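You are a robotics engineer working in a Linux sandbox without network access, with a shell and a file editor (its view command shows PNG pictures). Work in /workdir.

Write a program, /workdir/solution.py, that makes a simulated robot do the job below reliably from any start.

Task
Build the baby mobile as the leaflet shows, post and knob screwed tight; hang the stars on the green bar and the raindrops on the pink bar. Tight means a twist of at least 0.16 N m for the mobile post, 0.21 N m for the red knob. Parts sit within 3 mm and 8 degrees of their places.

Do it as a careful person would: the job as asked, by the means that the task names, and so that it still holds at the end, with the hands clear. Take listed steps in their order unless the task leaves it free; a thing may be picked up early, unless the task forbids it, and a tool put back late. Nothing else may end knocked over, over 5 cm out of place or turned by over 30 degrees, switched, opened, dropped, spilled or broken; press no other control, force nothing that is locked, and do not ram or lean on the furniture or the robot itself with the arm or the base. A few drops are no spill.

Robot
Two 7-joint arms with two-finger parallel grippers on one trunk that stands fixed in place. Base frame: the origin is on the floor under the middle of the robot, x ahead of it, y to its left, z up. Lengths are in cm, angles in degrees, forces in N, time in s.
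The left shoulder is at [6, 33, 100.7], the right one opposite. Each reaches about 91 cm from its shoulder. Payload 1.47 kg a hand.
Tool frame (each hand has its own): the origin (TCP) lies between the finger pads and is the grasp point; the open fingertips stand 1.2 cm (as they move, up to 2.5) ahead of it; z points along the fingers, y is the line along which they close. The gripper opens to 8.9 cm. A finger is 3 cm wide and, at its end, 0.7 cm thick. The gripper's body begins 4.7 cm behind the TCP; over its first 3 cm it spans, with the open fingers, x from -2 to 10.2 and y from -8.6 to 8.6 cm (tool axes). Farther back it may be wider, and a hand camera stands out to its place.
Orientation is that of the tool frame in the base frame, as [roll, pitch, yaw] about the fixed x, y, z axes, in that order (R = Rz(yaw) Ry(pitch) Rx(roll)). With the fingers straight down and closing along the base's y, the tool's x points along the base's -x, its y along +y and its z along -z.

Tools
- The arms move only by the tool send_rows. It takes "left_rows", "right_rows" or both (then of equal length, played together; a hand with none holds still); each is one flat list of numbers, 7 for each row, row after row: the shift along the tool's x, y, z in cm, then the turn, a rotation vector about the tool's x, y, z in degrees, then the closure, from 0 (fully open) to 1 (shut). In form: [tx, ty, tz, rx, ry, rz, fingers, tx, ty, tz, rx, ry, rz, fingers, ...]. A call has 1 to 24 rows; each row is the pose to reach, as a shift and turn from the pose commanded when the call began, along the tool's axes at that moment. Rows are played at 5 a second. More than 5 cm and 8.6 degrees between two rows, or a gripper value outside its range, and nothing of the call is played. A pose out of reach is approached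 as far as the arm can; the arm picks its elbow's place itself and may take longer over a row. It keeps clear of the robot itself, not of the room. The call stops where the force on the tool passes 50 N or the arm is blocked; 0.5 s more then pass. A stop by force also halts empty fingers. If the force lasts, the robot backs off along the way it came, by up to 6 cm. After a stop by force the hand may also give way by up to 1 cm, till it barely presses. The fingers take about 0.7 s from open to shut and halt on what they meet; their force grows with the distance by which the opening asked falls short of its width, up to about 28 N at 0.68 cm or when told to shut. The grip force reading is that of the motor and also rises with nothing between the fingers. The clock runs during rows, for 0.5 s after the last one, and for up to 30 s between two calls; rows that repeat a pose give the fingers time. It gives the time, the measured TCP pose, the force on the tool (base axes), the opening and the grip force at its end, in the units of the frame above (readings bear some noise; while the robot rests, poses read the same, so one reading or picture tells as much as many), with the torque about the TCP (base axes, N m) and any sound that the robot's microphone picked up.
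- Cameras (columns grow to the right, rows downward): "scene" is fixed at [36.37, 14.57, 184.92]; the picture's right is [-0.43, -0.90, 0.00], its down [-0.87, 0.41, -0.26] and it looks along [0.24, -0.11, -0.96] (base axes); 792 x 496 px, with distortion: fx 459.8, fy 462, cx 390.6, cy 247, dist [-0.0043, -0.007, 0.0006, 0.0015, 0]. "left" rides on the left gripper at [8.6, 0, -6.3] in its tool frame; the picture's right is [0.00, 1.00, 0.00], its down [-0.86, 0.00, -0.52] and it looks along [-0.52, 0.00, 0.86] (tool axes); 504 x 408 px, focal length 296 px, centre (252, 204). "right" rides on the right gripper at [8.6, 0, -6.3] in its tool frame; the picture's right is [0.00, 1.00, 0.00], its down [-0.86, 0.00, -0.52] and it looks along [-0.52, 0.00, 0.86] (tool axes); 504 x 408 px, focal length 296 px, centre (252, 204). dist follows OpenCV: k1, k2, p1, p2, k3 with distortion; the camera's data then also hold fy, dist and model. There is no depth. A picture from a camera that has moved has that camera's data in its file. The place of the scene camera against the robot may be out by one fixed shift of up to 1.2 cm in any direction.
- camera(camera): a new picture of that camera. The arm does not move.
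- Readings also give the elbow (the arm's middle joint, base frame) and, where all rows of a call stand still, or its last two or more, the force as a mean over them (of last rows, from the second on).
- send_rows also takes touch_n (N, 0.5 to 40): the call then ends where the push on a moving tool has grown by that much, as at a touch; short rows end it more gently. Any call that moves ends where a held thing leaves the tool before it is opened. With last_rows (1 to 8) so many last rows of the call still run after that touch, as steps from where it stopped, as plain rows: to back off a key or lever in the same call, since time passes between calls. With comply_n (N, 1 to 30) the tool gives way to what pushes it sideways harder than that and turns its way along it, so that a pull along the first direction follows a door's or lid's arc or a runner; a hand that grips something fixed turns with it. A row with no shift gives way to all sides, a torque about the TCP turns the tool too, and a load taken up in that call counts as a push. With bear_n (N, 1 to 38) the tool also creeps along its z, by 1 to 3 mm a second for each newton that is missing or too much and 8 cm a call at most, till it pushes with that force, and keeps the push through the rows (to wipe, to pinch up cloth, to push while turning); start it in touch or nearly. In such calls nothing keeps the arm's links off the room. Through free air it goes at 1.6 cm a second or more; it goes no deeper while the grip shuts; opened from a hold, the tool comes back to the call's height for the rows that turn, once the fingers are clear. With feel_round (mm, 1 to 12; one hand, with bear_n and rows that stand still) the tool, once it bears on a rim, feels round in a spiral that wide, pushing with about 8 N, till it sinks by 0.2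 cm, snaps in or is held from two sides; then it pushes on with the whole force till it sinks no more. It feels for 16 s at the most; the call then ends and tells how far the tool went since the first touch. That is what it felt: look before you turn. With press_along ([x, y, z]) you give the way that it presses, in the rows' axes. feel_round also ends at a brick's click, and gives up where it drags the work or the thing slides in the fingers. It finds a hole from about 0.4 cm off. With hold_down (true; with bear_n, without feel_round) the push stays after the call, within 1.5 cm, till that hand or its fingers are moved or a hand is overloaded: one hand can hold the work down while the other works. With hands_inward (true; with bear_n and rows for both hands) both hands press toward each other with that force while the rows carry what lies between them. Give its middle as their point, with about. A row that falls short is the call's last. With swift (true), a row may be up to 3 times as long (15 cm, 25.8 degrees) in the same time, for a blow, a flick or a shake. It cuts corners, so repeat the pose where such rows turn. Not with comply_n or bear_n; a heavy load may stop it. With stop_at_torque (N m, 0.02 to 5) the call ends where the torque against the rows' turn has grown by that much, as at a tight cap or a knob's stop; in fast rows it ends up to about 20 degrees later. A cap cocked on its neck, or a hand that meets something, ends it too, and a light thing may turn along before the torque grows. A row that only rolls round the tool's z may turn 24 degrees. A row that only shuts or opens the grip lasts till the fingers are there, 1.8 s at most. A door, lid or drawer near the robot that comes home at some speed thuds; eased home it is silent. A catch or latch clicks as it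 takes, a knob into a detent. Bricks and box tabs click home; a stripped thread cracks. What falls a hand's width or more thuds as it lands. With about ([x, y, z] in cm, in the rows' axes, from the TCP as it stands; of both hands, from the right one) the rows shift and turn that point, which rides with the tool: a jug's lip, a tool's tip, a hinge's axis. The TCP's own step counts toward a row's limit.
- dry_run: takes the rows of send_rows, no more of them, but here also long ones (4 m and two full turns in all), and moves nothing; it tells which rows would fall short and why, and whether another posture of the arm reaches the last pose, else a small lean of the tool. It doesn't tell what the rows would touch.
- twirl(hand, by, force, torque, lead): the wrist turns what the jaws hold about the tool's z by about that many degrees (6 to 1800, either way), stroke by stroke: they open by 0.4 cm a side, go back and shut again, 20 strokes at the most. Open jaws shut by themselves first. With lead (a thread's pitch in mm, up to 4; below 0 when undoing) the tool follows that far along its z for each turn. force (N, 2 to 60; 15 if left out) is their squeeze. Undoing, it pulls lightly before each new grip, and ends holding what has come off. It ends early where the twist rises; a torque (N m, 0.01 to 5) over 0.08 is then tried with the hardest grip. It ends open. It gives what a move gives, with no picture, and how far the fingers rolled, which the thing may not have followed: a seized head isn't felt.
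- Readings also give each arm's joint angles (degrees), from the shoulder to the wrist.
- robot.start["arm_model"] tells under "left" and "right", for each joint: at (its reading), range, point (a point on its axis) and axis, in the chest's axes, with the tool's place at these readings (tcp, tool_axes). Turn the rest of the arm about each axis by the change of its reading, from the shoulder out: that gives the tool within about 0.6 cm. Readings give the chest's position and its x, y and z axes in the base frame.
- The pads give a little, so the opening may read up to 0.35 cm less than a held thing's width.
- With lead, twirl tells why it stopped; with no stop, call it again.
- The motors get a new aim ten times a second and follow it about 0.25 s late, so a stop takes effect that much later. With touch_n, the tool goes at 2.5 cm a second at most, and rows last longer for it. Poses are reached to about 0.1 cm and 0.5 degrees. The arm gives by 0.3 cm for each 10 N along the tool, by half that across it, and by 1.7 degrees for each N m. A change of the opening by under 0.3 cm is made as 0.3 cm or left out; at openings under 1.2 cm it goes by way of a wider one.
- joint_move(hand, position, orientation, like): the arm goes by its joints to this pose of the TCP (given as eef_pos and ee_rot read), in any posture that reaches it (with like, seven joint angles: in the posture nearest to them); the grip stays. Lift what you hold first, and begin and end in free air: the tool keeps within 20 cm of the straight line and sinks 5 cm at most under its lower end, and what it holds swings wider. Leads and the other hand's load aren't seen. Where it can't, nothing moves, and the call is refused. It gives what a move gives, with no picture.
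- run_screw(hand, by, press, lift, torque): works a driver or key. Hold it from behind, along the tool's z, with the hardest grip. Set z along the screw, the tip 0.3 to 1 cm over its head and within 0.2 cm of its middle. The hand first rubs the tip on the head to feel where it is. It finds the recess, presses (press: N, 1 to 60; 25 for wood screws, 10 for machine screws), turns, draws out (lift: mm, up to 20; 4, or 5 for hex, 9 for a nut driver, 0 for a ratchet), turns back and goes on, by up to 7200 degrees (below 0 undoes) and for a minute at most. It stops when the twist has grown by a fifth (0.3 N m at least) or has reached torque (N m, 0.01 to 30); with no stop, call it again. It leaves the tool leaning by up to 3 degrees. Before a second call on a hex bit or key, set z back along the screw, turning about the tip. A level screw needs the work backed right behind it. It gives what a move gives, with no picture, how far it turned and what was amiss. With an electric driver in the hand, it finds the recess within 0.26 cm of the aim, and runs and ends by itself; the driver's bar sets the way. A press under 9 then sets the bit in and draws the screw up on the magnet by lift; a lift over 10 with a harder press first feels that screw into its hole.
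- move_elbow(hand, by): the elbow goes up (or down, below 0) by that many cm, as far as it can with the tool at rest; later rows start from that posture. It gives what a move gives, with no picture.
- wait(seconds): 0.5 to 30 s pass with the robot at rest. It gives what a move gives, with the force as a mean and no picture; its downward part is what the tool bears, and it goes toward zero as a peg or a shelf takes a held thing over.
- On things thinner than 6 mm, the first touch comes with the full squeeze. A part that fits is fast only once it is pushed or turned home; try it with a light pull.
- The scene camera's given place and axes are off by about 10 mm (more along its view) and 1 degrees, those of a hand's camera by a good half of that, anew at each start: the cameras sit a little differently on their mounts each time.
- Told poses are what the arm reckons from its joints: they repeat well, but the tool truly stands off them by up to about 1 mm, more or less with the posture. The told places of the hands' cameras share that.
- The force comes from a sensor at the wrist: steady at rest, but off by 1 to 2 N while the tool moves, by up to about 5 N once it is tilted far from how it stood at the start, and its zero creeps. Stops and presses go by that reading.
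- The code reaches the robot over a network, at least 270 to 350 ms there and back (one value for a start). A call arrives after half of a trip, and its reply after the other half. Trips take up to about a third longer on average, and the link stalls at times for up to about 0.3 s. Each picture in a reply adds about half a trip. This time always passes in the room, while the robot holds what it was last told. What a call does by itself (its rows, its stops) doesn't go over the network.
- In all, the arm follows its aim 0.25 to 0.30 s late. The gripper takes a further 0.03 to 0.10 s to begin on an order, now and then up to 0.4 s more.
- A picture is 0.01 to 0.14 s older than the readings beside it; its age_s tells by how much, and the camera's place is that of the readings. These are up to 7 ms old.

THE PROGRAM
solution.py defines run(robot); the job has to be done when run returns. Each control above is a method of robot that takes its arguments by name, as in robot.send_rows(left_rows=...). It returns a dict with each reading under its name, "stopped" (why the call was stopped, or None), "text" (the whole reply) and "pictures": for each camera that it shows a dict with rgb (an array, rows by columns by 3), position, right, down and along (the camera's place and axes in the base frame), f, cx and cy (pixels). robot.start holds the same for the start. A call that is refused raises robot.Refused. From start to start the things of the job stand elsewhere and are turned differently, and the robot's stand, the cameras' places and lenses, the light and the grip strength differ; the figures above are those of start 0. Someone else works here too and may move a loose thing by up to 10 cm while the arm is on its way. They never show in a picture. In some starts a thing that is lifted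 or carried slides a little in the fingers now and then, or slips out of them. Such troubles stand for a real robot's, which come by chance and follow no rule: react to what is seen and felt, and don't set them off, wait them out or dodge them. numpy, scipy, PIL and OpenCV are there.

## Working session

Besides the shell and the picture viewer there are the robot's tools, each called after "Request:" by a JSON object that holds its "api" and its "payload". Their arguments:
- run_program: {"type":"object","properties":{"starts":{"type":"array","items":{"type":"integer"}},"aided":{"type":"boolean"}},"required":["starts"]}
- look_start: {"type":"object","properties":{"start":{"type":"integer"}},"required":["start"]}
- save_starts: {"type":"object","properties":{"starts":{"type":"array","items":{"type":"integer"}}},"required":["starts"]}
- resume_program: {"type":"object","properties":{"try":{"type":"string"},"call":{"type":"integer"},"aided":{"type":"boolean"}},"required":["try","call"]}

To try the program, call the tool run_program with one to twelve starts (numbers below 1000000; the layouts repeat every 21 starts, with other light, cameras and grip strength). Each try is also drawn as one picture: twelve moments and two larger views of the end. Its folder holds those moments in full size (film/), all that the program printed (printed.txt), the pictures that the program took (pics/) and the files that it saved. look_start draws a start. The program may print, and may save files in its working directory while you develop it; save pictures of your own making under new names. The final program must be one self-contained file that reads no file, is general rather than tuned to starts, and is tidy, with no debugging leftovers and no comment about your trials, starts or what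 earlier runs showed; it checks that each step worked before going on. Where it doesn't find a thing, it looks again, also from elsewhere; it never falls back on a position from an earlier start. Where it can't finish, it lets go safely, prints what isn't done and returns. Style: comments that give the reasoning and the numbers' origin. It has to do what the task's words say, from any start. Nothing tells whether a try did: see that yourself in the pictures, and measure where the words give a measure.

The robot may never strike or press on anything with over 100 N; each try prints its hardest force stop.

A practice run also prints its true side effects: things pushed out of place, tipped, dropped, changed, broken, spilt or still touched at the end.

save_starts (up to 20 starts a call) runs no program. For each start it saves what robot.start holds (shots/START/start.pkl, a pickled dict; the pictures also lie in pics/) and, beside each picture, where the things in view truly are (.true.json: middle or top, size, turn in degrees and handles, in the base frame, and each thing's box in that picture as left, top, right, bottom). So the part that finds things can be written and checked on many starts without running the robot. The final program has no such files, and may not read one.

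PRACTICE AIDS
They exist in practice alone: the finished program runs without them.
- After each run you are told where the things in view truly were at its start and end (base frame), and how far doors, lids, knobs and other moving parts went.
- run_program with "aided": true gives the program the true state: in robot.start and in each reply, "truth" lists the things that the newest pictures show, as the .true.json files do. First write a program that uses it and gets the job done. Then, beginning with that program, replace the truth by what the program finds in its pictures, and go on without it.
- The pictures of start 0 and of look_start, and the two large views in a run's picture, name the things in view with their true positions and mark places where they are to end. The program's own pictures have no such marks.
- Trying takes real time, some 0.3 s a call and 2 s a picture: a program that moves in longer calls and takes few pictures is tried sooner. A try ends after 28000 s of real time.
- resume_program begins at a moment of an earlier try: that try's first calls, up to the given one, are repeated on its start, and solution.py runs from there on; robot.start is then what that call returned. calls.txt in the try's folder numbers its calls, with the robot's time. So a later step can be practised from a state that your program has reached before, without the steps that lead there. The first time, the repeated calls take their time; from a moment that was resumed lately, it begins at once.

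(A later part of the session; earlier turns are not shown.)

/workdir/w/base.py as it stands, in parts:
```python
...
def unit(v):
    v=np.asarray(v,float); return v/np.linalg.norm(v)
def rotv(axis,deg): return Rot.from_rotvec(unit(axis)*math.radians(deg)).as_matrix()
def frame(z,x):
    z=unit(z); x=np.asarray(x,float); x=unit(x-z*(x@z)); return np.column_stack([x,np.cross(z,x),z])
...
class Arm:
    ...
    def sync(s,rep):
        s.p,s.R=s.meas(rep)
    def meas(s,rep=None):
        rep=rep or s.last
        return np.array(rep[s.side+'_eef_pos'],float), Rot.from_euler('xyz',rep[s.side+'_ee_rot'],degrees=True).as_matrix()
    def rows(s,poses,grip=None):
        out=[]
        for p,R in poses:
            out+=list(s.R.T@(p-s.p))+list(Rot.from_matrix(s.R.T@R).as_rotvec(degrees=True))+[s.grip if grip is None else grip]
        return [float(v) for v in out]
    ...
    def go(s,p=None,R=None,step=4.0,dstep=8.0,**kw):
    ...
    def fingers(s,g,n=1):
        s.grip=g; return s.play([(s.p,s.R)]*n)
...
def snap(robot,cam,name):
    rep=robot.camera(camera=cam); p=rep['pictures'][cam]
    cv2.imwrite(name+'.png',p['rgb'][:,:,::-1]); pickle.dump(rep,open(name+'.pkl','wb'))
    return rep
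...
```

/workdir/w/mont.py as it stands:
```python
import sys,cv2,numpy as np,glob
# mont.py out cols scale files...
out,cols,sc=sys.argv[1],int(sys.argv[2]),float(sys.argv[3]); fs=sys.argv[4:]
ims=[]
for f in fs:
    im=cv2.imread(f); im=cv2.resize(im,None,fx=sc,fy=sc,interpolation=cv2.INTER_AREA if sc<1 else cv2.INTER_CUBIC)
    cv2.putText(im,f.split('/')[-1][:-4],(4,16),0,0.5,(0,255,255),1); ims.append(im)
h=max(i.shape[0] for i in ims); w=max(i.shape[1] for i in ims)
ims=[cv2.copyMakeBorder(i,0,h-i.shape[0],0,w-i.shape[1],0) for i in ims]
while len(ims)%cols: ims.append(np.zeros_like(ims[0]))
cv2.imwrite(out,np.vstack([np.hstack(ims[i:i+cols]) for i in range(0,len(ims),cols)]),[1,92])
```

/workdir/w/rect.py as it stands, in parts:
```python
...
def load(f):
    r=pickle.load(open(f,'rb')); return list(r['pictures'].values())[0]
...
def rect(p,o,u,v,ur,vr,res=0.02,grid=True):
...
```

View /workdir/w/a.jpg

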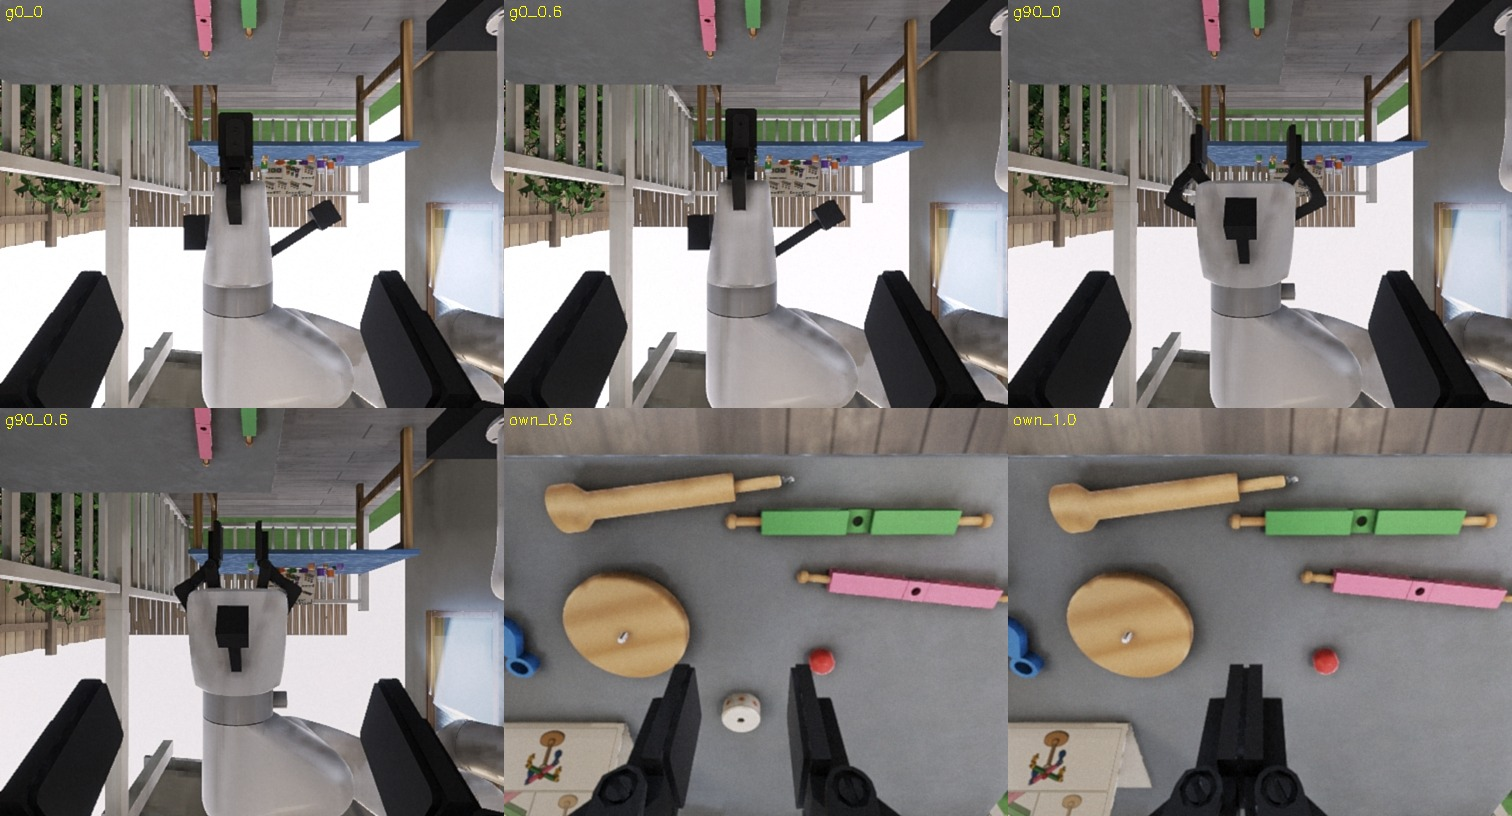

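```bash
cd /workdir && python3 -c "
import sys; sys.path.insert(0,'w')
from rect import *
D='runs/005_start20/'
def g(im):
    return (255*(im/255.)**0.55).astype(np.uint8)
a=rect(load(D+'g0_0.6.pkl'),[55,15,100],[-1,0,0],[0,0,-1],(-7,13),(-22,4),1/26)
b=rect(load(D+'g90_0.pkl'),[55,15,100],[-1,0,0],[0,0,-1],(-10,10),(-22,4),1/26)
c=rect(load(D+'g90_0.8.pkl'),[55,15,100],[-1,0,0],[0,0,-1],(-10,10),(-22,4),1/26)
cv2.imwrite('w/a.jpg',g(np.hstack([a,b,c])),[1,92])
"
```

```text
(no output)
```

View /workdir/w/a.jpg

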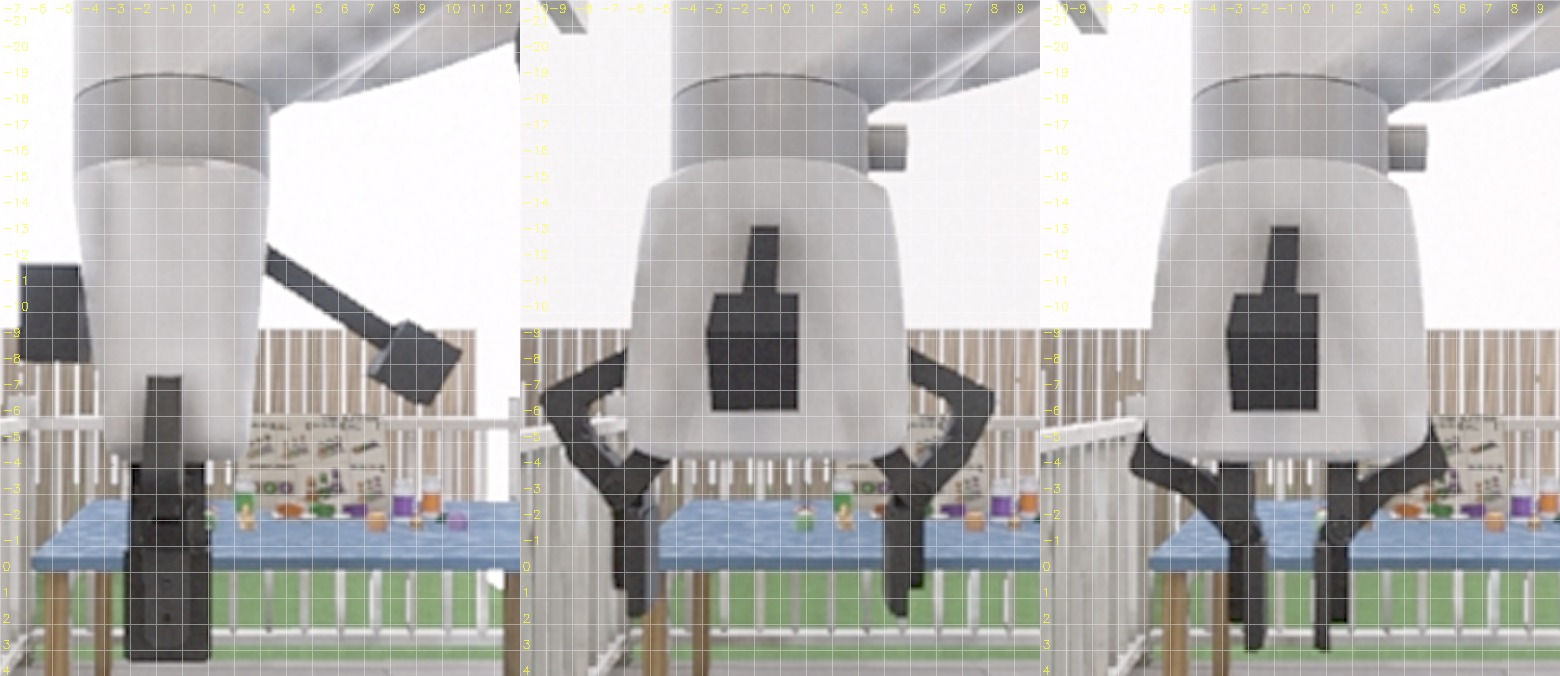

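```bash
cd /workdir && cat > w/kin.py <<'EOF'
class Kin:
    def __init__(s, start, side):
        m=start['arm_model'][side]
        C=np.array(start['chest axes']).T; c=np.array(start['chest position'])
        s.q0=np.radians(m['at']); s.lim=np.radians(m['range'])
        s.pt=np.array(m['point'])@C.T+c; s.ax=np.array([unit(a) for a in m['axis']])@C.T
        s.tcp=C@np.array(m['tcp'])+c; s.R0=Rot.from_matrix(C@np.array(m['tool_axes']).T).as_matrix()
        s.K=np.array([[[0,-a[2],a[1]],[a[2],0,-a[0]],[-a[1],a[0],0]] for a in s.ax]); s.K2=s.K@s.K
    def fk(s,q):
        d=q-s.q0
        Rs=np.eye(3)+np.sin(d)[:,None,None]*s.K+(1-np.cos(d))[:,None,None]*s.K2
        R=np.eye(3); t=np.zeros(3); P=np.empty((7,3)); A=np.empty((7,3))
        for i in range(7):
            P[i]=R@s.pt[i]+t; A[i]=R@s.ax[i]
            R=R@Rs[i]; t=P[i]-R@s.pt[i]
        return R@s.tcp+t, R@s.R0, P, A
    def ik(s,p,R,q,bias=None,it=40):
        q=q.copy()
        for k in range(it):
            p1,R1,P,A=s.fk(q)
            e=np.r_[(p-p1)/30,Rot.from_matrix(R@R1.T).as_rotvec()]
            n=np.linalg.norm(e)
            if n<1e-3 and (bias is None or k>10): break
            if n>0.4: e*=0.4/n
            J=np.vstack([np.cross(A,p1-P).T/30,A.T])
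            Ji=J.T@np.linalg.inv(J@J.T+1e-3*np.eye(6))
            dq=Ji@e
            if bias is not None and k<it-8: dq+=(np.eye(7)-Ji@J)@(0.3*bias(q))
            q=np.clip(q+dq,s.lim[:,0],s.lim[:,1])
        return q,n<3e-3
EOF
cat > w/e1.py <<'EOF'
def txt(rep):
    return ' | '.join(l for l in rep['text'].split('\n') if not l.startswith(('left_','right_','chest')))
def jm(A,p,R,like):
    rep=A.r.joint_move(hand=A.side,position=[float(v) for v in p],orientation=[float(v) for v in Rot.from_matrix(R).as_euler('xyz',degrees=True)],like=[float(v) for v in like])
    A.last=rep; A.sync(rep); return rep
def run(robot):
    L=Arm(robot,'left'); R=Arm(robot,'right')
    rng=np.random.default_rng(0); log=[]
    FWD=frame([0,0,-1],[1,0,0])
    for A,sg in((L,1),(R,-1)):
        K=Kin(robot.start,A.side)
        A.go([40,sg*40,105])
        p=np.array([40,sg*40,105.])
        q,ok=K.ik(p,FWD,np.radians([0,0,0,100,0,90,0.]),bias=lambda q:-q*np.array([0,0,1,0,1,0,0]))
        print(np.degrees(q),ok)
        rep=jm(A,p,FWD,np.degrees(q)); print(rep[A.side+'_joint angles'],txt(rep))
    for A,sg in((L,1),(R,-1)):
        K=Kin(robot.start,A.side)
        for i in range(12):
            p=np.array([rng.uniform(45,62),sg*rng.uniform(-5,40),rng.uniform(90,104)])
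            a=rng.uniform(0,6.28)
            Rm=rotv([np.cos(a),np.sin(a),0],rng.uniform(0,45))@rotv([0,0,1],rng.uniform(-110,110))@FWD
            q=np.radians(A.last[A.side+'_joint angles']); p0,R0=A.p,A.R; q0=q.copy()
            rv=Rot.from_matrix(R0.T@Rm).as_rotvec()
            for k in range(1,21):
                q,ok=K.ik(p0+(p-p0)*k/20,R0@Rot.from_rotvec(rv*k/20).as_matrix(),q)
            t0=time.time(); rep=A.go(p,Rm); A.sync(rep)
            qa=np.array(rep[A.side+'_joint angles'])
            print(np.degrees(q).round(),ok,qa.round(),K.fk(np.radians(qa))[0]-A.p,round(time.time()-t0,1),txt(rep)[:8], txt(rep) if 'short' in txt(rep) else '')
            log.append((A.side,q0,p0,R0,p,Rm,qa))
        A.go([40,sg*40,105],FWD)
    pickle.dump((robot.start,log),open('log.pkl','wb'))
EOF
cat w/base.py w/kin.py w/e1.py > solution.py
```

```text
(no output)
```

Request:
{"api": "run_program", "payload": {"starts": [20]}}

```text
start 20: the program ran to its end; ended at 86 s after 30 calls; force stops 0; side effects: none; picture: runs/006_start20/film.png
truly, at the start (base frame, cm): mobile foot middle [67.3, -0.8, 75.9], turned -72.0 degrees; mobile drum middle [82.4, 13.1, 75.5], turned -160.0 degrees; green cross bar middle [54.0, 26.0, 74.8], turned -90.0 degrees; pink cross bar middle [61.8, 33.8, 74.8], turned 83.0 degrees; wooden star middle [58.1, -17.3, 74.8], turned -84.0 degrees; wooden star middle [71.6, -27.7, 74.8], turned -98.0 degrees; wooden raindrop middle [58.1, -27.7, 74.8], turned -95.0 degrees; wooden raindrop middle [70.6, -17.5, 74.8], turned -81.0 degrees; mobile post middle [51.2, 7.7, 75.6], turned 96.0 degrees; red knob middle [72.6, 24.2, 75.4], turned 80.0 degrees
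truly, at the end (base frame, cm): mobile foot middle [67.3, -0.8, 75.9], turned -72.0 degrees; mobile drum middle [82.4, 13.1, 75.5], turned -160.0 degrees; green cross bar middle [54.0, 26.0, 74.8], turned -90.0 degrees; pink cross bar middle [61.8, 33.8, 74.8], turned 83.0 degrees; wooden star middle [58.1, -17.3, 74.8], turned -84.0 degrees; wooden star middle [71.6, -27.7, 74.8], turned -98.0 degrees; wooden raindrop middle [58.1, -27.7, 74.8], turned -95.0 degrees; wooden raindrop middle [70.6, -17.5, 74.8], turned -81.0 degrees; mobile post middle [51.2, 7.7, 75.6], turned 96.0 degrees; red knob middle [72.6, 24.2, 75.4], turned 80.0 degrees
 [ 0.02 -0.08 -0.05] 1.1 t: 61.5  
[  -3.   10.  -12.  125.   71.   40. -171.] True [  -4.   11.  -12.  125.   70.   40. -170.] [-0.   -0.02 -0.02] 1.1 t: 64.0  
[-27. -24.  11. 136.  24.  54.  31.] True [-27. -25.  12. 137.  24.  53.  31.] [-0.01  0.02  0.01] 2.0 t: 69.0  
[-15.  11.  19. 112. -28.  58. -76.] True [-13.  11.  18. 112. -27.  58. -76.] [-0.04 -0.02 -0.05] 2.4 t: 73.9  
[ 124. -116.  -38.  119.  -71.  125. -175.] False [ 110. -116.  -50.  125.  -73.  111. -175.] [-0.01 -0.05  0.03] 2.3 t: 78.7  t: 78.7 | right hand out of reach, approached as far as the arm can: row 19 (row 19: joint 2, 7 at its end (1 is at the shoulder); short by 0.6 cm and 7.0 degrees) | right joints allow a turn about the tool's z of: [360.0, 0.0]
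[ 162. -109.  -20.   79.  -90.  133. -175.] False [ 111. -116.  -49.  124.  -73.  111. -176.] [-0.03  0.01 -0.02] 0.7 t: 79.9  t: 79.9 | right hand out of reach, approached as far as the arm can: row 1 (row 1: joint 2, 7 at its end (1 is at the shoulder); short by 2.7 cm and 6.0 degrees) | right joints allow a turn about the tool's z of: [360.0, 0.0]
[ 158.  -87.  -49.   97.  -90.  140. -175.] False [ 113. -116.  -48.  124.  -73.  112. -175.] [-0.   -0.03 -0.03] 0.6 t: 81.2  t: 81.2 | right hand out of reach, approached as far as the arm can: row 1 (row 1: joint 2, 7 at its end (1 is at the shoulder); short by 1.1 cm and 6.0 degrees) | right joints allow a turn about the tool's z of: [360.0, 0.0]
[ 175.  -78.  -79.   24.  -88.  138. -175.] False [ 113. -116.  -48.  124.  -73.  112. -176.] [ 0.   -0.03  0.04] 0.6 t: 82.5  t: 82.5 | right hand out of reach, approached as far as the arm can: row 1 (row 1: joint 2, 7 at its end (1 is at the shoulder); short by 1.4 cm and 7.0 degrees) | right joints allow a turn about the tool's z of: [360.0, 0.0]
[172. -76. -81.  55. -92. 141.  17.] True [ 114. -115.  -48.  123.  -73.  112. -175.] [ 0.01 -0.03  0.02] 0.6 t: 83.7  t: 83.7 | right hand out of reach, approached as far as the arm can: row 1 (row 1: joint 2, 7 at its end (1 is at the shoulder); short by 0.7 cm and 7.0 degrees) | right joints allow a turn about the tool's z of: [360.0, 0.0]
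[ 163.  -58.  -92.   88.  -90.  111. -175.] False [ 120. -116.  -44.  121.  -77.  118. -175.] [-0.01 -0.02 -0.03] 0.6 t: 84.9  t: 84.9 | right hand out of reach, approached as far as the arm can: row 1 (row 1: joint 2, 7 at its end (1 is at the shoulder); short by 0.8 cm and 3.0 degrees) | right joints allow a turn about the tool's z of: [360.0, 0.0]
```

```bash
cd /workdir/runs/006_start20 && head -20 printed.txt | cut -c1-260
```

```text
[ -9.75 -25.73  -1.51 127.96  -0.68  77.77 -10.98] True
[-8.8, -25.7, -2.3, 128.0, -1.0, 77.8, -10.5] t: 6.5
[ -9.74 -25.73  -1.51 127.95  -0.67  77.77 -10.96] True
[-8.9, -25.8, -2.3, 128.0, -0.9, 77.8, -10.7] t: 11.9
[ 20.  47.  31.  66. -43. 104. 142.] True [ 22.  46.  29.  66. -42. 103. 141.] [-0.01 -0.   -0.01] 2.2 t: 15.8  
[  70.  118. -136.  115.   84.  110.  175.] False [  70.  118. -137.  106.   85.  117.  175.] [ 0.01 -0.02 -0.  ] 2.3 t: 20.0  t: 20.0 | left hand out of reach, approached as far as the arm can: row 16 (row 16: joint 2, 7 at its end (1 is at the shoulder); sho
[ 175.  -69. -111.   61.  104.  -95.  175.] False [  70.  118. -137.  106.   85.  117.  175.] [ 0. -0.  0.] 0.7 t: 21.3  t: 21.3 | left hand out of reach, approached as far as the arm can: row 1 (row 1: joint 2, 7 at its end (1 is at the shoulder); short by 1.
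[  56.  113. -146.   80.   94.  152.    7.] True [  70.  118. -137.  106.   85.  117.  175.] [ 0.   -0.    0.01] 0.6 t: 22.6  t: 22.6 | left hand out of reach, approached as far as the arm can: row 1 (row 1: joint 2, 7 at its end (1 is at the shoulder); short 
[  70.   93. -134.   74.   71.  123.   14.] True [  81.   75. -110.   77.   48.  105.   22.] [-0.01  0.02  0.01] 2.3 t: 28.0  
[101.  67. -97. 122.  80.  64. -66.] True [101.  69. -98. 122.  82.  65. -66.] [0.02 0.03 0.05] 1.7 t: 30.9  
[ 42.  46. -84.  78.  47. 120. -74.] True [ 42.  46. -84.  78.  47. 120. -74.] [ 0.03  0.02 -0.  ] 1.1 t: 33.2  
[  90.   76. -106.   99.   68.   95.   13.] True [  89.   76. -105.   99.   67.   94.   14.] [ 0.   -0.05 -0.  ] 1.5 t: 36.1  
[  52.   42.  -75.   83.   22.  120. -123.] True [  52.   43.  -75.   83.   22.  120. -124.] [ 0.02 -0.06 -0.01] 1.9 t: 40.4  
[106.  50. -91. 104.  47.  72. -93.] True [106.  50. -91. 104.  47.  72. -93.] [-0.06 -0.05  0.01] 1.4 t: 42.9  
[100.  62. -95. 112.  76.  81.  24.] True [100.  62. -95. 112.  75.  80.  24.] [-0.03 -0.05  0.03] 1.9 t: 47.4  
[  73.   73. -103.  109.   42.   95.   53.] True [  73.   73. -103.  108.   42.   96.   52.] [-0.   -0.05 -0.03] 1.4 t: 50.2  
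[  3.  10.   3. 105. -24.  82. -96.] True [  3.  10.   3. 105. -24.  82. -96.] [-0.04 -0.03  0.02] 1.7 t: 57.5  
[ 23.  30.   5.  71. -24.  91. -33.] True [ 22.  30.   6.  71. -24.  91. -33.] [-0.02 -0.02 -0.04] 1.0 t: 59.8  
[  5.  -4.  -1. 117.   5.  65. -48.] True [  4.  -4.   0. 117.   5.  65. -48.] [ 0.02 -0.08 -0.05] 1.1 t: 61.5  
[  -3.   10.  -12.  125.   71.   40. -171.] True [  -4.   11.  -12.  125.   70.   40. -170.] [-0.   -0.02 -0.02] 1.1 t: 64.0  
```

```bash
cd /workdir && cat > w/exp.py <<'EOF'
FWD=frame([0,0,-1],[1,0,0]); UP=np.array([0,0,1.])
def txt(rep):
    return ' | '.join(l for l in rep['text'].split('\n') if not l.startswith(('left_','right_','chest','left joints','right joints')))
def d2(a): return np.array([math.cos(math.radians(a)),math.sin(math.radians(a)),0])
def tip(gap): return np.interp(gap,[0,1.3,2.7,4.5,6.2,8.88],[2.44,2.51,2.53,2.39,2.1,1.26])
class X(Arm):
    def __init__(s,robot,side,model):
        super().__init__(robot,side); s.K=Kin(model,side)
        g=robot.start[side+'_finger_gap']; s.grip=1.0 if robot.start[side+'_finger_force']>8 else max(0,1-g/8.88)
    def play(s,poses,**kw):
        rep=s.r.send_rows(**{s.side+'_rows':s.rows(poses)},**kw)
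        s.last=rep; s.sync(rep)
        if 'short' in rep['text']: print('SHORT',txt(rep))
        return rep
    def call(s,name,**kw):
        rep=getattr(s.r,name)(**kw); s.last=rep; s.sync(rep); s.show(name); return rep
    def show(s,tag=''):
        r=s.last; h=s.side
        print(tag,r[h+'_eef_pos'],r[h+'_ee_rot'],'F',r[h+'_contact_force'],'T',r[h+'_torque'],'gap',r[h+'_finger_gap'],r[h+'_finger_force'],'q7',r[h+'_joint angles'][6],txt(r))
    def best(s,p,R):
        b=None
        az=math.atan2(p[1]-s.K.pt[0][1],p[0]-6)*s.K.ax[0][2]
        for q7 in (-120,0,120):
            q,ok=s.K.ik(p,R,np.r_[az,np.radians([20,0,90,0,70,q7])],bias=lambda q:-q*np.array([0,0,1,0,.3,0,0.1]))
            c=np.sum((q*np.array([0,0,1,0,.5,0,0.3]))**2)
            if ok and (b is None or c<b[0]): b=(c,q)
        assert b, 'no ik'
        return b[1]
    def jm(s,p,R):
        p=np.asarray(p,float); q=s.best(p,R)
        rep=s.r.joint_move(hand=s.side,position=[float(v) for v in p],orientation=[float(v) for v in Rot.from_matrix(R).as_euler('xyz',degrees=True)],like=[float(v) for v in np.degrees(q)])
        s.last=rep; s.sync(rep); return rep
    def gap(s,g): return s.fingers(float(np.clip(1-g/8.88,0,1)))
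def truth(robot,*names):
    rep=robot.camera(camera='scene')
    T=[t for t in rep['truth'] if any(n in t['name'] for n in names)]
    for t in T: print('  TRUE',t['name'],t['centre'],t['yaw'],t['tilt'],t['foot_top_z'])
    return T
MODEL=pickle.load(open('/workdir/shots/20/start.pkl','rb'))
EOF
cat > w/e1.py <<'EOF'
def run(robot):
    L=X(robot,'left',MODEL); R=X(robot,'right',MODEL)
    R.jm([35,-45,105],FWD)
    c=np.array([51.2,7.7,75.6]); ax=d2(96)*math.cos(math.radians(3.7))-UP*math.sin(math.radians(3.7))
    nrm=np.cross(np.cross(ax,UP),ax); nrm=unit(nrm)
    z=unit(-nrm-ax); Rg=frame(z,UP)
    g=c+ax*1.0
    p=g-z*0.9+UP*0.9
    print('low corner',(p+2.5*z-1.5*Rg[:,0])[2])
    L.jm(p-z*8+UP*8,Rg); L.gap(5); L.go(p-z*4); L.go(p,step=1); L.show('at'); snap(robot,'left','a0')
    L.fingers(1.0); L.show('shut'); 
    pg,Rg=L.meas()
    b=Rg.T@(c-11.4*ax-pg); a=Rg.T@ax
    L.go(p+UP*15,step=2); L.show('up'); truth(robot,'post'); snap(robot,'left','a1')
    Q=Rot.align_vectors([UP],[ax])[0].as_matrix(); R2=Q@Rg
    spot=np.array([53,6,74.])
    L.go(spot+UP*3-R2@b,R2,step=2,dstep=5); L.show('turned'); truth(robot,'post'); snap(robot,'left','a2')
    L.go(spot-UP*0.5-R2@b,step=0.15,touch_n=3); L.show('touch'); truth(robot,'post')
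    L.gap(3.2); L.gap(5); L.go(L.p-R2[:,2]*6+UP*6); T=truth(robot,'post')
    c=np.array(T[0]['centre'])
    Rt=frame([0,0,-1],d2(-40))
    L.go(L.p+UP*8); L.go([c[0],c[1],104],Rt); L.show('above'); snap(robot,'left','a3')
    L.gap(3); L.go([c[0],c[1],94.0],step=1); L.fingers(1.0); L.show('pin'); snap(robot,'left','a4'); truth(robot,'post')
    L.go(L.p+UP*5.5,step=1); L.go([67.3,-0.8,99.0],step=2); L.show('over'); truth(robot,'post','foot'); snap(robot,'left','a5')
EOF
cat w/base.py w/kin.py w/exp.py w/e1.py > solution.py
```

```text
(no output)
```

Request:
{"api": "run_program", "payload": {"starts": [20], "aided": true}}

```text
start 20: the program ran to its end; ended at 50 s after 31 calls; force stops 0; side effects: mob post is still touched; picture: runs/007_start20/film.png
truly, at the start (base frame, cm): mobile foot middle [67.3, -0.8, 75.9], turned -72.0 degrees; mobile drum middle [82.4, 13.1, 75.5], turned -160.0 degrees; green cross bar middle [54.0, 26.0, 74.8], turned -90.0 degrees; pink cross bar middle [61.8, 33.8, 74.8], turned 83.0 degrees; wooden star middle [58.1, -17.3, 74.8], turned -84.0 degrees; wooden star middle [71.6, -27.7, 74.8], turned -98.0 degrees; wooden raindrop middle [58.1, -27.7, 74.8], turned -95.0 degrees; wooden raindrop middle [70.6, -17.5, 74.8], turned -81.0 degrees; mobile post middle [51.2, 7.7, 75.6], turned 96.0 degrees; red knob middle [72.6, 24.2, 75.4], turned 80.0 degrees
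truly, at the end (base frame, cm): mobile foot middle [67.3, -0.8, 75.9], turned -72.0 degrees; mobile drum middle [82.4, 13.1, 75.5], turned -160.0 degrees; green cross bar middle [54.0, 26.0, 74.8], turned -90.0 degrees; pink cross bar middle [61.8, 33.8, 74.8], turned 83.0 degrees; wooden star middle [58.1, -17.3, 74.8], turned -84.0 degrees; wooden star middle [71.6, -27.7, 74.8], turned -98.0 degrees; wooden raindrop middle [58.1, -27.7, 74.8], turned -95.0 degrees; wooden raindrop middle [70.6, -17.5, 74.8], turned -81.0 degrees; mobile post middle [65.8, 0.0, 90.4], turned -83.0 degrees; red knob middle [72.6, 24.2, 75.4], turned 80.0 degrees; leaflet middle [95.9, -27.0, 87.3], turned -90.0 degrees
low corner 74.25256882275427
at [51.08, 9.4, 77.05] [179.9, -48.6, -83.8] F [-0.1, 0.6, 0.2] T [0.02, 0.01, -0.03] gap 5.0 0.0 q7 -142.0 t: 10.8
shut [51.06, 9.43, 77.05] [179.9, -48.7, -83.8] F [0.0, 0.6, 0.0] T [-0.05, -0.02, 0.0] gap 2.48 27.7 q7 -142.1 t: 12.9
up [50.95, 9.38, 92.03] [179.9, -48.5, -83.8] F [-0.4, 0.3, -1.1] T [0.02, -0.03, 0.01] gap 2.48 28.2 q7 -118.3 t: 15.4
  TRUE mobile post [51.1, 7.7, 90.5] 88.0 93 [87.6, 93.4]
turned [53.28, 4.41, 90.1] [-179.5, 44.7, -83.5] F [0.3, 0.0, -0.9] T [-0.02, 0.04, 0.07] gap 2.48 28.0 q7 -39.0 t: 21.1
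  TRUE mobile post [53.1, 6.0, 88.4] -83.0 0 [76.9, 99.8]
STOP stopped in row 23 (left hand): the force on the tool changed by as much as was asked; the commanded pose now lies on the row's line, as far along as the tool got
touch [53.22, 4.42, 87.1] [-179.6, 44.7, -83.6] F [0.2, -0.4, 0.2] T [0.04, 0.05, 0.05] gap 2.48 28.2 q7 -37.3 t: 27.6 | stopped in row 23 (left hand): the force on the tool changed by as much as was asked; the commanded pose now lies on the row's line, as far along as the tool got
  TRUE mobile post [53.1, 6.0, 85.4] -83.0 0 [74.0, 96.8]
SHORT t: 32.6 | left hand out of reach, approached as far as the arm can: row 3 (row 3: the arm is stretched; short by 2.6 cm and 0.0 degrees)
  TRUE mobile post [53.1, 5.9, 85.4] -83.0 0 [74.0, 96.8]
SHORT t: 34.5 | left hand out of reach, approached as far as the arm can: row 1 (row 1: the arm is stretched; short by 3.1 cm and 0.0 degrees)
above [53.08, 5.81, 103.95] [179.6, 0.2, -40.0] F [-0.4, 0.1, -0.7] T [-0.01, -0.06, 0.0] gap 5.0 0.1 q7 -12.5 t: 37.0
pin [53.13, 5.96, 94.0] [179.7, 0.2, -40.1] F [-0.1, 0.1, -0.4] T [0.01, -0.04, 0.0] gap 0.96 27.8 q7 -13.2 t: 43.2
  TRUE mobile post [53.1, 6.0, 85.4] -83.0 0 [74.0, 96.8]
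SHORT t: 48.9 | left hand out of reach, approached as far as the arm can: row 8 (row 8: the arm is stretched; short by 1.8 cm and 0.0 degrees)
over [65.69, 0.05, 98.91] [179.9, 0.2, -40.1] F [0.0, 0.1, -1.7] T [0.0, 0.0, 0.0] gap 0.96 28.1 q7 -13.1 t: 48.9 | left hand out of reach, approached as far as the arm can: row 8 (row 8: the arm is stretched; short by 1.8 cm and 0.0 degrees)
  TRUE mobile foot [67.3, -0.8, 75.9] -72.0 0 [74.0, 77.7]
  TRUE mobile post [65.8, 0.0, 90.4] -83.0 0 [79.0, 101.8]
```

```bash
cd /workdir/runs/007_start20 && python3 ../../w/mont.py ../../w/a.jpg 3 1 a0.png a1.png a2.png a3.png a4.png a5.png; cat calls.txt | tr '\n' ';'
```

```text
1 3.2 s joint_move;2 5.7 s joint_move;3 7.2 s send_rows;4 8.9 s send_rows;5 10.8 s send_rows;6 11.2 s camera;7 12.9 s send_rows;8 15.4 s send_rows;9 15.7 s camera;10 16.3 s camera;11 21.1 s send_rows;12 21.5 s camera;13 22.0 s camera;14 27.6 s send_rows;15 28.0 s camera;16 29.4 s send_rows;17 30.8 s send_rows;18 32.6 s send_rows;19 32.9 s camera;20 34.5 s send_rows;21 37.0 s send_rows;22 37.3 s camera;23 38.8 s send_rows;24 41.7 s send_rows;25 43.2 s send_rows;26 43.5 s camera;27 44.1 s camera;28 46.4 s send_rows;29 48.9 s send_rows;30 49.2 s camera;31 49.8 s camera;
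```

View /workdir/w/a.jpg

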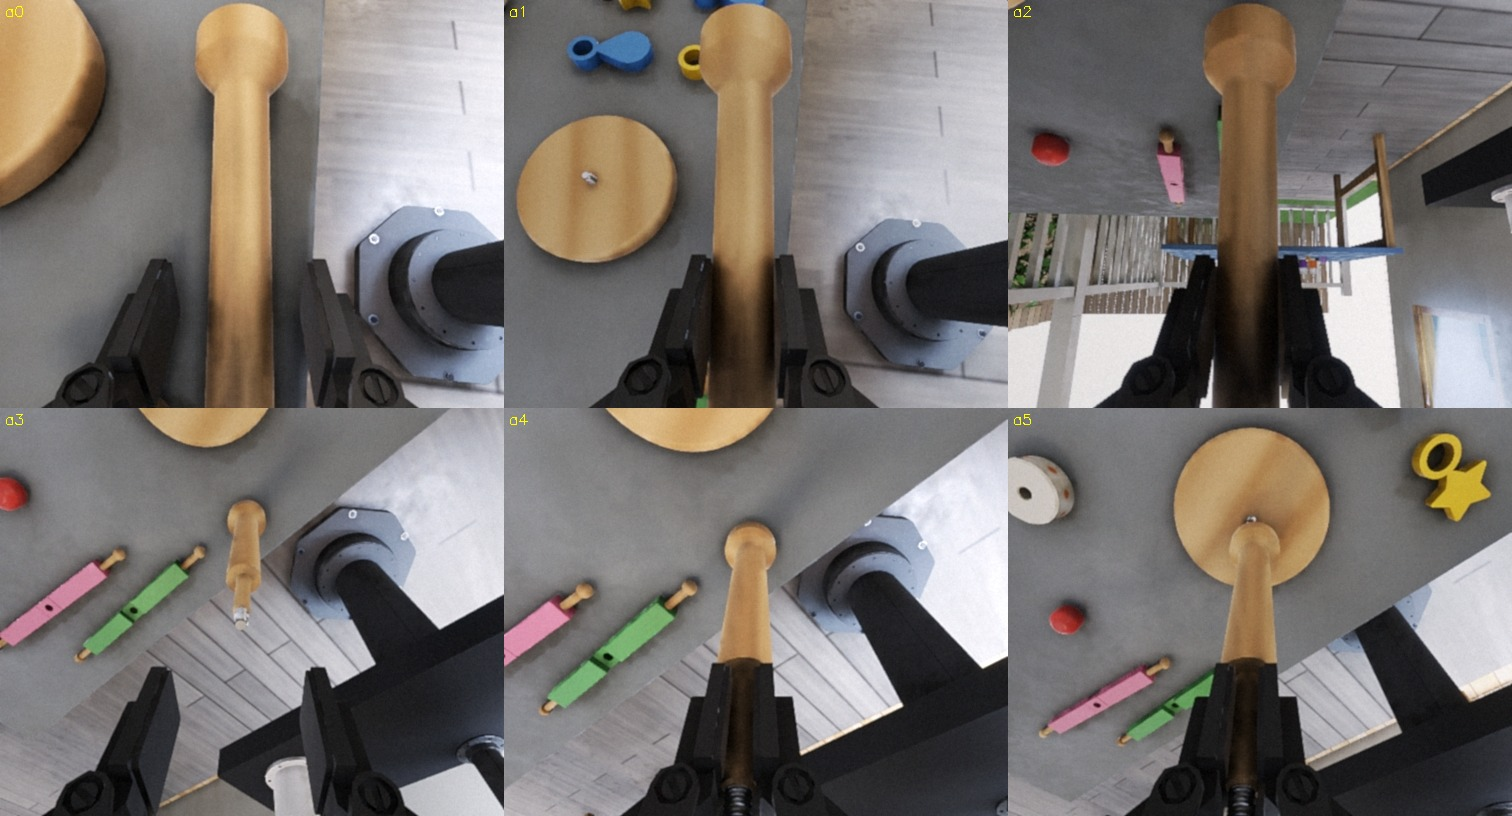

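```bash
cd /workdir && cat > w/e1.py <<'EOF'
def run(robot):
    L=X(robot,'left',MODEL); R=X(robot,'right',MODEL)
    L.go([45,30,103])
    Rt=frame([0,0,-1],d2(28))
    R.go([62,-4,90],Rt); R.gap(2.5); R.go([67.3,-0.8,82],step=2); snap(robot,'right','b0')
    R.go([67.3,-0.8,78.3],step=0.15,touch_n=3); R.show('foot top')
    R.go(R.p+UP*0.15); R.fingers(1.0); R.show('stud')
    R.go(R.p+UP*1.0,step=0.3); R.call('wait',seconds=1); truth(robot,'foot'); snap(robot,'right','b1')
    R.go([58,1,R.p[2]],step=1.5); R.go(R.p-UP*1.6,step=0.15,touch_n=4); R.show('down')
    R.gap(2.5); R.go(R.p+UP*10); R.go([40,-35,100])
    T=truth(robot,'foot','post')
    c=np.array(T[0]['centre'])
    L.go([c[0],c[1],99.5]); L.go([c[0],c[1],98.3],step=1); L.show('over'); truth(robot,'foot','post'); snap(robot,'left','b2')
    L.go(L.p-UP*2.5,step=0.12,touch_n=3); L.show('touch'); truth(robot,'foot','post'); snap(robot,'left','b3')
    L.call('send_rows',left_rows=[0,0,0,0,0,0,1.0]*5,bear_n=8,feel_round=4);  truth(robot,'foot','post'); snap(robot,'left','b4')
EOF
cat w/base.py w/kin.py w/exp.py w/e1.py > solution.py
```

```text
(no output)
```

Request:
{"api": "resume_program", "payload": {"try": "007_start20", "call": 31, "aided": true}}

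```text
start 20: the program ran to its end; ended at 113 s after 28 calls; force stops 0; side effects: mob post is still touched; picture: runs/008_start20/film.png
truly, at the start (base frame, cm): mobile foot middle [67.3, -0.8, 75.9], turned -72.0 degrees; mobile drum middle [82.4, 13.1, 75.5], turned -160.0 degrees; green cross bar middle [54.0, 26.0, 74.8], turned -90.0 degrees; pink cross bar middle [61.8, 33.8, 74.8], turned 83.0 degrees; wooden star middle [58.1, -17.3, 74.8], turned -84.0 degrees; wooden star middle [71.6, -27.7, 74.8], turned -98.0 degrees; wooden raindrop middle [58.1, -27.7, 74.8], turned -95.0 degrees; wooden raindrop middle [70.6, -17.5, 74.8], turned -81.0 degrees; mobile post middle [51.2, 7.7, 75.6], turned 96.0 degrees; red knob middle [72.6, 24.2, 75.4], turned 80.0 degrees
truly, at the end (base frame, cm): mobile foot middle [58.0, 1.0, 75.9], turned -73.0 degrees; mobile drum middle [82.4, 13.1, 75.5], turned -160.0 degrees; green cross bar middle [54.0, 26.0, 74.8], turned -90.0 degrees; pink cross bar middle [61.8, 33.8, 74.8], turned 83.0 degrees; wooden star middle [58.1, -17.3, 74.8], turned -84.0 degrees; wooden star middle [71.6, -27.7, 74.8], turned -98.0 degrees; wooden raindrop middle [58.1, -27.7, 74.8], turned -95.0 degrees; wooden raindrop middle [70.6, -17.5, 74.8], turned -81.0 degrees; mobile post middle [58.2, 0.9, 89.1], turned -86.0 degrees; red knob middle [72.6, 24.2, 75.4], turned 80.0 degrees
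STOP stopped in row 24 (right hand): the force on the tool changed by as much as was asked; the commanded pose now lies on the row's line, as far along as the tool got
foot top [67.3, -0.82, 78.85] [179.9, 0.0, 27.9] F [0.0, -0.2, 0.2] T [0.03, 0.0, 0.0] gap 2.48 0.1 q7 7.6 t: 66.7 | stopped in row 24 (right hand): the force on the tool changed by as much as was asked; the commanded pose now lies on the row's line, as far along as the tool got
stud [67.32, -0.82, 79.0] [179.8, 0.0, 28.0] F [0.2, -0.6, 0.3] T [0.04, -0.02, 0.03] gap 0.76 27.8 q7 7.5 t: 69.3
wait [67.3, -0.8, 80.03] [179.8, 0.0, 27.9] F [-0.1, -0.1, -7.3] T [0.02, -0.02, 0.0] gap 0.76 27.9 q7 7.5 t: 72.8
  TRUE mobile foot [67.3, -0.8, 76.9] -73.0 0 [75.0, 78.8]
STOP stopped in row 10 (right hand): the force on the tool changed by as much as was asked; the commanded pose now lies on the row's line, as far along as the tool got
down [57.99, 0.98, 79.0] [179.9, 0.0, 27.9] F [0.1, -0.2, -5.6] T [0.08, 0.0, 0.02] gap 0.76 28.0 q7 15.7 t: 79.0 | stopped in row 10 (right hand): the force on the tool changed by as much as was asked; the commanded pose now lies on the row's line, as far along as the tool got
  TRUE mobile foot [58.0, 1.0, 75.9] -73.0 0 [74.0, 77.7]
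  TRUE mobile post [44.9, 29.9, 94.4] -84.0 0 [83.0, 105.8]
over [58.07, 0.95, 98.26] [179.9, 0.1, -40.2] F [-0.4, 0.1, -1.2] T [-0.02, -0.04, 0.0] gap 0.96 27.8 q7 -10.4 t: 90.1
  TRUE mobile foot [58.0, 1.0, 75.9] -73.0 0 [74.0, 77.7]
  TRUE mobile post [58.1, 1.0, 89.7] -84.0 0 [78.3, 101.1]
STOP stopped in row 8 (left hand): the force on the tool changed by as much as was asked; the commanded pose now lies on the row's line, as far along as the tool got
touch [58.05, 0.96, 97.76] [179.9, 0.0, -40.2] F [0.0, 0.0, 0.0] T [-0.02, 0.0, 0.0] gap 0.96 27.8 q7 -10.3 t: 93.5 | stopped in row 8 (left hand): the force on the tool changed by as much as was asked; the commanded pose now lies on the row's line, as far along as the tool got
  TRUE mobile foot [58.0, 1.0, 75.9] -73.0 0 [74.0, 77.7]
  TRUE mobile post [58.1, 1.0, 89.2] -84.0 0 [77.7, 100.6]
send_rows [58.2, 0.93, 97.68] [180.0, -0.3, -41.3] F [-0.7, 0.0, 7.0] T [-0.07, 0.02, -0.01] gap 0.96 27.6 q7 -11.2 t: 112.0 | the left tool went since the first touch: [0.08, 0.0, -0.07]
  TRUE mobile foot [58.0, 1.0, 75.9] -73.0 0 [74.0, 77.7]
  TRUE mobile post [58.2, 0.9, 89.1] -86.0 0 [77.7, 100.6]
```

```bash
cd /workdir && tail -8 runs/008_start20/calls.txt; cat > w/e1.py <<'EOF'
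def run(robot):
    L=X(robot,'left',MODEL); R=X(robot,'right',MODEL)
    L.show('start')
    for k in range(3):
        rows=[]
        for i in range(1,5): rows+=[0,0,0,0,0,12.*i,1.0]
        L.call('send_rows',left_rows=rows,bear_n=5); truth(robot,'foot','post')
    snap(robot,'left','c0')
    for k in range(4):
        L.call('twirl',hand='left',by=360,force=25,torque=0.25,lead=2); truth(robot,'foot','post')
    snap(robot,'left','c1')
EOF
cat w/base.py w/kin.py w/exp.py w/e1.py > solution.py
```

```text
52 90.4 s camera
53 90.9 s camera
54 93.5 s send_rows
55 93.8 s camera
56 94.3 s camera
57 112.0 s send_rows
58 112.4 s camera
59 112.9 s camera
```

Request:
{"api": "resume_program", "payload": {"try": "008_start20", "call": 56, "aided": true}}

```text
start 20: the program ran to its end; ended at 217 s after 16 calls; force stops 0; side effects: none; picture: runs/009_start20/film.png
truly, at the start (base frame, cm): mobile foot middle [67.3, -0.8, 75.9], turned -72.0 degrees; mobile drum middle [82.4, 13.1, 75.5], turned -160.0 degrees; green cross bar middle [54.0, 26.0, 74.8], turned -90.0 degrees; pink cross bar middle [61.8, 33.8, 74.8], turned 83.0 degrees; wooden star middle [58.1, -17.3, 74.8], turned -84.0 degrees; wooden star middle [71.6, -27.7, 74.8], turned -98.0 degrees; wooden raindrop middle [58.1, -27.7, 74.8], turned -95.0 degrees; wooden raindrop middle [70.6, -17.5, 74.8], turned -81.0 degrees; mobile post middle [51.2, 7.7, 75.6], turned 96.0 degrees; red knob middle [72.6, 24.2, 75.4], turned 80.0 degrees
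truly, at the end (base frame, cm): mobile foot middle [67.5, -0.8, 75.9], turned -72.0 degrees; mobile drum middle [82.4, 13.1, 75.5], turned -160.0 degrees; green cross bar middle [54.0, 26.0, 74.8], turned -90.0 degrees; pink cross bar middle [61.8, 33.8, 74.8], turned 83.0 degrees; wooden star middle [58.1, -17.3, 74.8], turned -84.0 degrees; wooden star middle [71.6, -27.7, 74.8], turned -98.0 degrees; wooden raindrop middle [58.1, -27.7, 74.8], turned -95.0 degrees; wooden raindrop middle [70.6, -17.5, 74.8], turned -81.0 degrees; mobile post middle [58.2, 1.3, 85.4], turned 162.0 degrees; red knob middle [72.6, 24.2, 75.4], turned 80.0 degrees
start [58.06, 0.87, 95.71] [179.9, 0.1, -40.2] F [-0.3, 0.2, -1.2] T [-0.03, -0.03, 0.0] gap 0.96 28.4 q7 -10.3 taken
send_rows [58.01, 0.88, 94.66] [179.8, -0.1, -88.1] F [-0.5, 0.6, -0.7] T [-0.1, 0.05, 0.0] gap 0.96 28.3 q7 -55.9 t: 99.7
  TRUE mobile foot [67.3, -0.7, 75.9] -73.0 0 [74.0, 77.7]
  TRUE mobile post [58.0, 1.0, 85.8] -133.0 1 [74.4, 97.3]
send_rows [58.1, 1.0, 94.29] [179.9, 0.0, -136.4] F [-1.9, 1.8, 5.1] T [0.15, 0.16, 0.06] gap 0.96 28.6 q7 -101.6 t: 102.1
  TRUE mobile foot [67.4, -0.8, 75.9] -73.0 0 [74.0, 77.7]
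  TRUE mobile post [58.1, 1.1, 85.4] -177.0 1 [74.0, 96.9]
send_rows [58.13, 0.9, 94.22] [179.9, 0.2, 175.5] F [-0.5, 0.6, 3.8] T [0.02, 0.0, 0.03] gap 1.0 28.0 q7 -146.8 t: 104.3
  TRUE mobile foot [67.5, -0.8, 75.9] -72.0 0 [74.0, 77.7]
  TRUE mobile post [58.0, 1.0, 85.4] 145.0 0 [74.0, 96.8]
twirl [58.07, 0.99, 94.26] [179.6, -0.1, 175.2] F [-0.6, 0.2, -0.1] T [-0.02, -0.08, 0.0] gap 1.68 0.1 q7 -144.0 t: 132.3 | fingers rolled: 360.0 | strokes: 3
  TRUE mobile foot [67.5, -0.8, 75.9] -72.0 0 [74.0, 77.7]
  TRUE mobile post [58.1, 1.2, 85.4] 158.0 0 [74.0, 96.8]
twirl [57.87, 1.1, 94.17] [179.4, -0.1, 174.8] F [-0.3, 0.0, -0.3] T [0.0, -0.03, -0.01] gap 1.56 0.1 q7 -143.2 t: 160.6 | fingers rolled: 360.0 | strokes: 3
  TRUE mobile foot [67.5, -0.8, 75.9] -72.0 0 [74.0, 77.7]
  TRUE mobile post [58.2, 1.3, 85.4] 160.0 0 [74.0, 96.8]
twirl [57.95, 1.18, 94.05] [179.5, -0.1, 174.5] F [-0.2, 0.3, 0.1] T [-0.04, -0.02, 0.0] gap 1.56 0.0 q7 -143.1 t: 188.3 | fingers rolled: 360.0 | strokes: 3
  TRUE mobile foot [67.5, -0.8, 75.9] -72.0 0 [74.0, 77.7]
  TRUE mobile post [58.2, 1.4, 85.4] 161.0 0 [74.0, 96.8]
twirl [57.96, 1.15, 93.92] [179.5, 0.2, 174.3] F [0.1, 0.5, 0.4] T [-0.07, 0.02, -0.01] gap 1.56 0.1 q7 -142.8 t: 216.0 | fingers rolled: 360.0 | strokes: 3
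  TRUE mobile foot [67.5, -0.8, 75.9] -72.0 0 [74.0, 77.7]
  TRUE mobile post [58.2, 1.3, 85.4] 162.0 0 [74.0, 96.8]
```

```bash
cd /workdir && cat runs/009_start20/calls.txt | tr '\n' ';'; ls runs/009_start20/film runs/009_start20/pics; head -5 runs/009_start20/printed.txt
```

```text
1 3.2 s joint_move;2 5.7 s joint_move;3 7.2 s send_rows;4 8.9 s send_rows;5 10.8 s send_rows;6 11.2 s camera;7 12.9 s send_rows;8 15.4 s send_rows;9 15.7 s camera;10 16.3 s camera;11 21.1 s send_rows;12 21.5 s camera;13 22.0 s camera;14 27.6 s send_rows;15 28.0 s camera;16 29.4 s send_rows;17 30.8 s send_rows;18 32.6 s send_rows;19 32.9 s camera;20 34.5 s send_rows;21 37.0 s send_rows;22 37.3 s camera;23 38.8 s send_rows;24 41.7 s send_rows;25 43.2 s send_rows;26 43.5 s camera;27 44.1 s camera;28 46.4 s send_rows;29 48.9 s send_rows;30 49.2 s camera;31 49.8 s camera;32 53.4 s send_rows;33 56.9 s send_rows;34 58.4 s send_rows;35 60.5 s send_rows;36 60.8 s camera;37 66.7 s send_rows;38 67.8 s send_rows;39 69.3 s send_rows;40 71.1 s send_rows;41 73.0 s wait;42 73.3 s camera;43 73.8 s camera;44 75.4 s send_rows;45 78.5 s send_rows;46 80.8 s send_rows;47 82.4 s send_rows;48 86.3 s send_rows;49 86.7 s camera;50 89.4 s send_rows;51 90.7 s send_rows;52 91.0 s camera;53 91.5 s camera;54 96.8 s send_rows;55 97.1 s camera;56 97.7 s camera;57 99.7 s send_rows;58 100.0 s camera;59 102.1 s send_rows;60 102.4 s camera;61 104.3 s send_rows;62 104.7 s camera;63 105.2 s camera;64 132.3 s twirl;65 132.6 s camera;66 160.6 s twirl;67 160.9 s camera;68 188.3 s twirl;69 188.6 s camera;70 216.0 s twirl;71 216.4 s camera;72 216.9 s camera;runs/009_start20/film:
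00_49s.png
01_67s.png
02_73s.png
03_86s.png
04_97s.png
05_102s.png
06_105s.png
07_133s.png
08_161s.png
09_189s.png
10_216s.png
11_217s.png

runs/009_start20/pics:
075_left.json
075_left.png
077_scene.json
077_scene.png
079_scene.json
079_scene.png
081_scene.json
081_scene.png
082_left.json
082_left.png
085_scene.json
085_scene.png
088_scene.json
088_scene.png
091_scene.json
091_scene.png
094_scene.json
094_scene.png
095_left.json
095_left.png
start [58.06, 0.87, 95.71] [179.9, 0.1, -40.2] F [-0.3, 0.2, -1.2] T [-0.03, -0.03, 0.0] gap 0.96 28.4 q7 -10.3 taken
send_rows [58.01, 0.88, 94.66] [179.8, -0.1, -88.1] F [-0.5, 0.6, -0.7] T [-0.1, 0.05, 0.0] gap 0.96 28.3 q7 -55.9 t: 99.7
  TRUE mobile foot [67.3, -0.7, 75.9] -73.0 0 [74.0, 77.7]
  TRUE mobile post [58.0, 1.0, 85.8] -133.0 1 [74.4, 97.3]
send_rows [58.1, 1.0, 94.29] [179.9, 0.0, -136.4] F [-1.9, 1.8, 5.1] T [0.15, 0.16, 0.06] gap 0.96 28.6 q7 -101.6 t: 102.1
```

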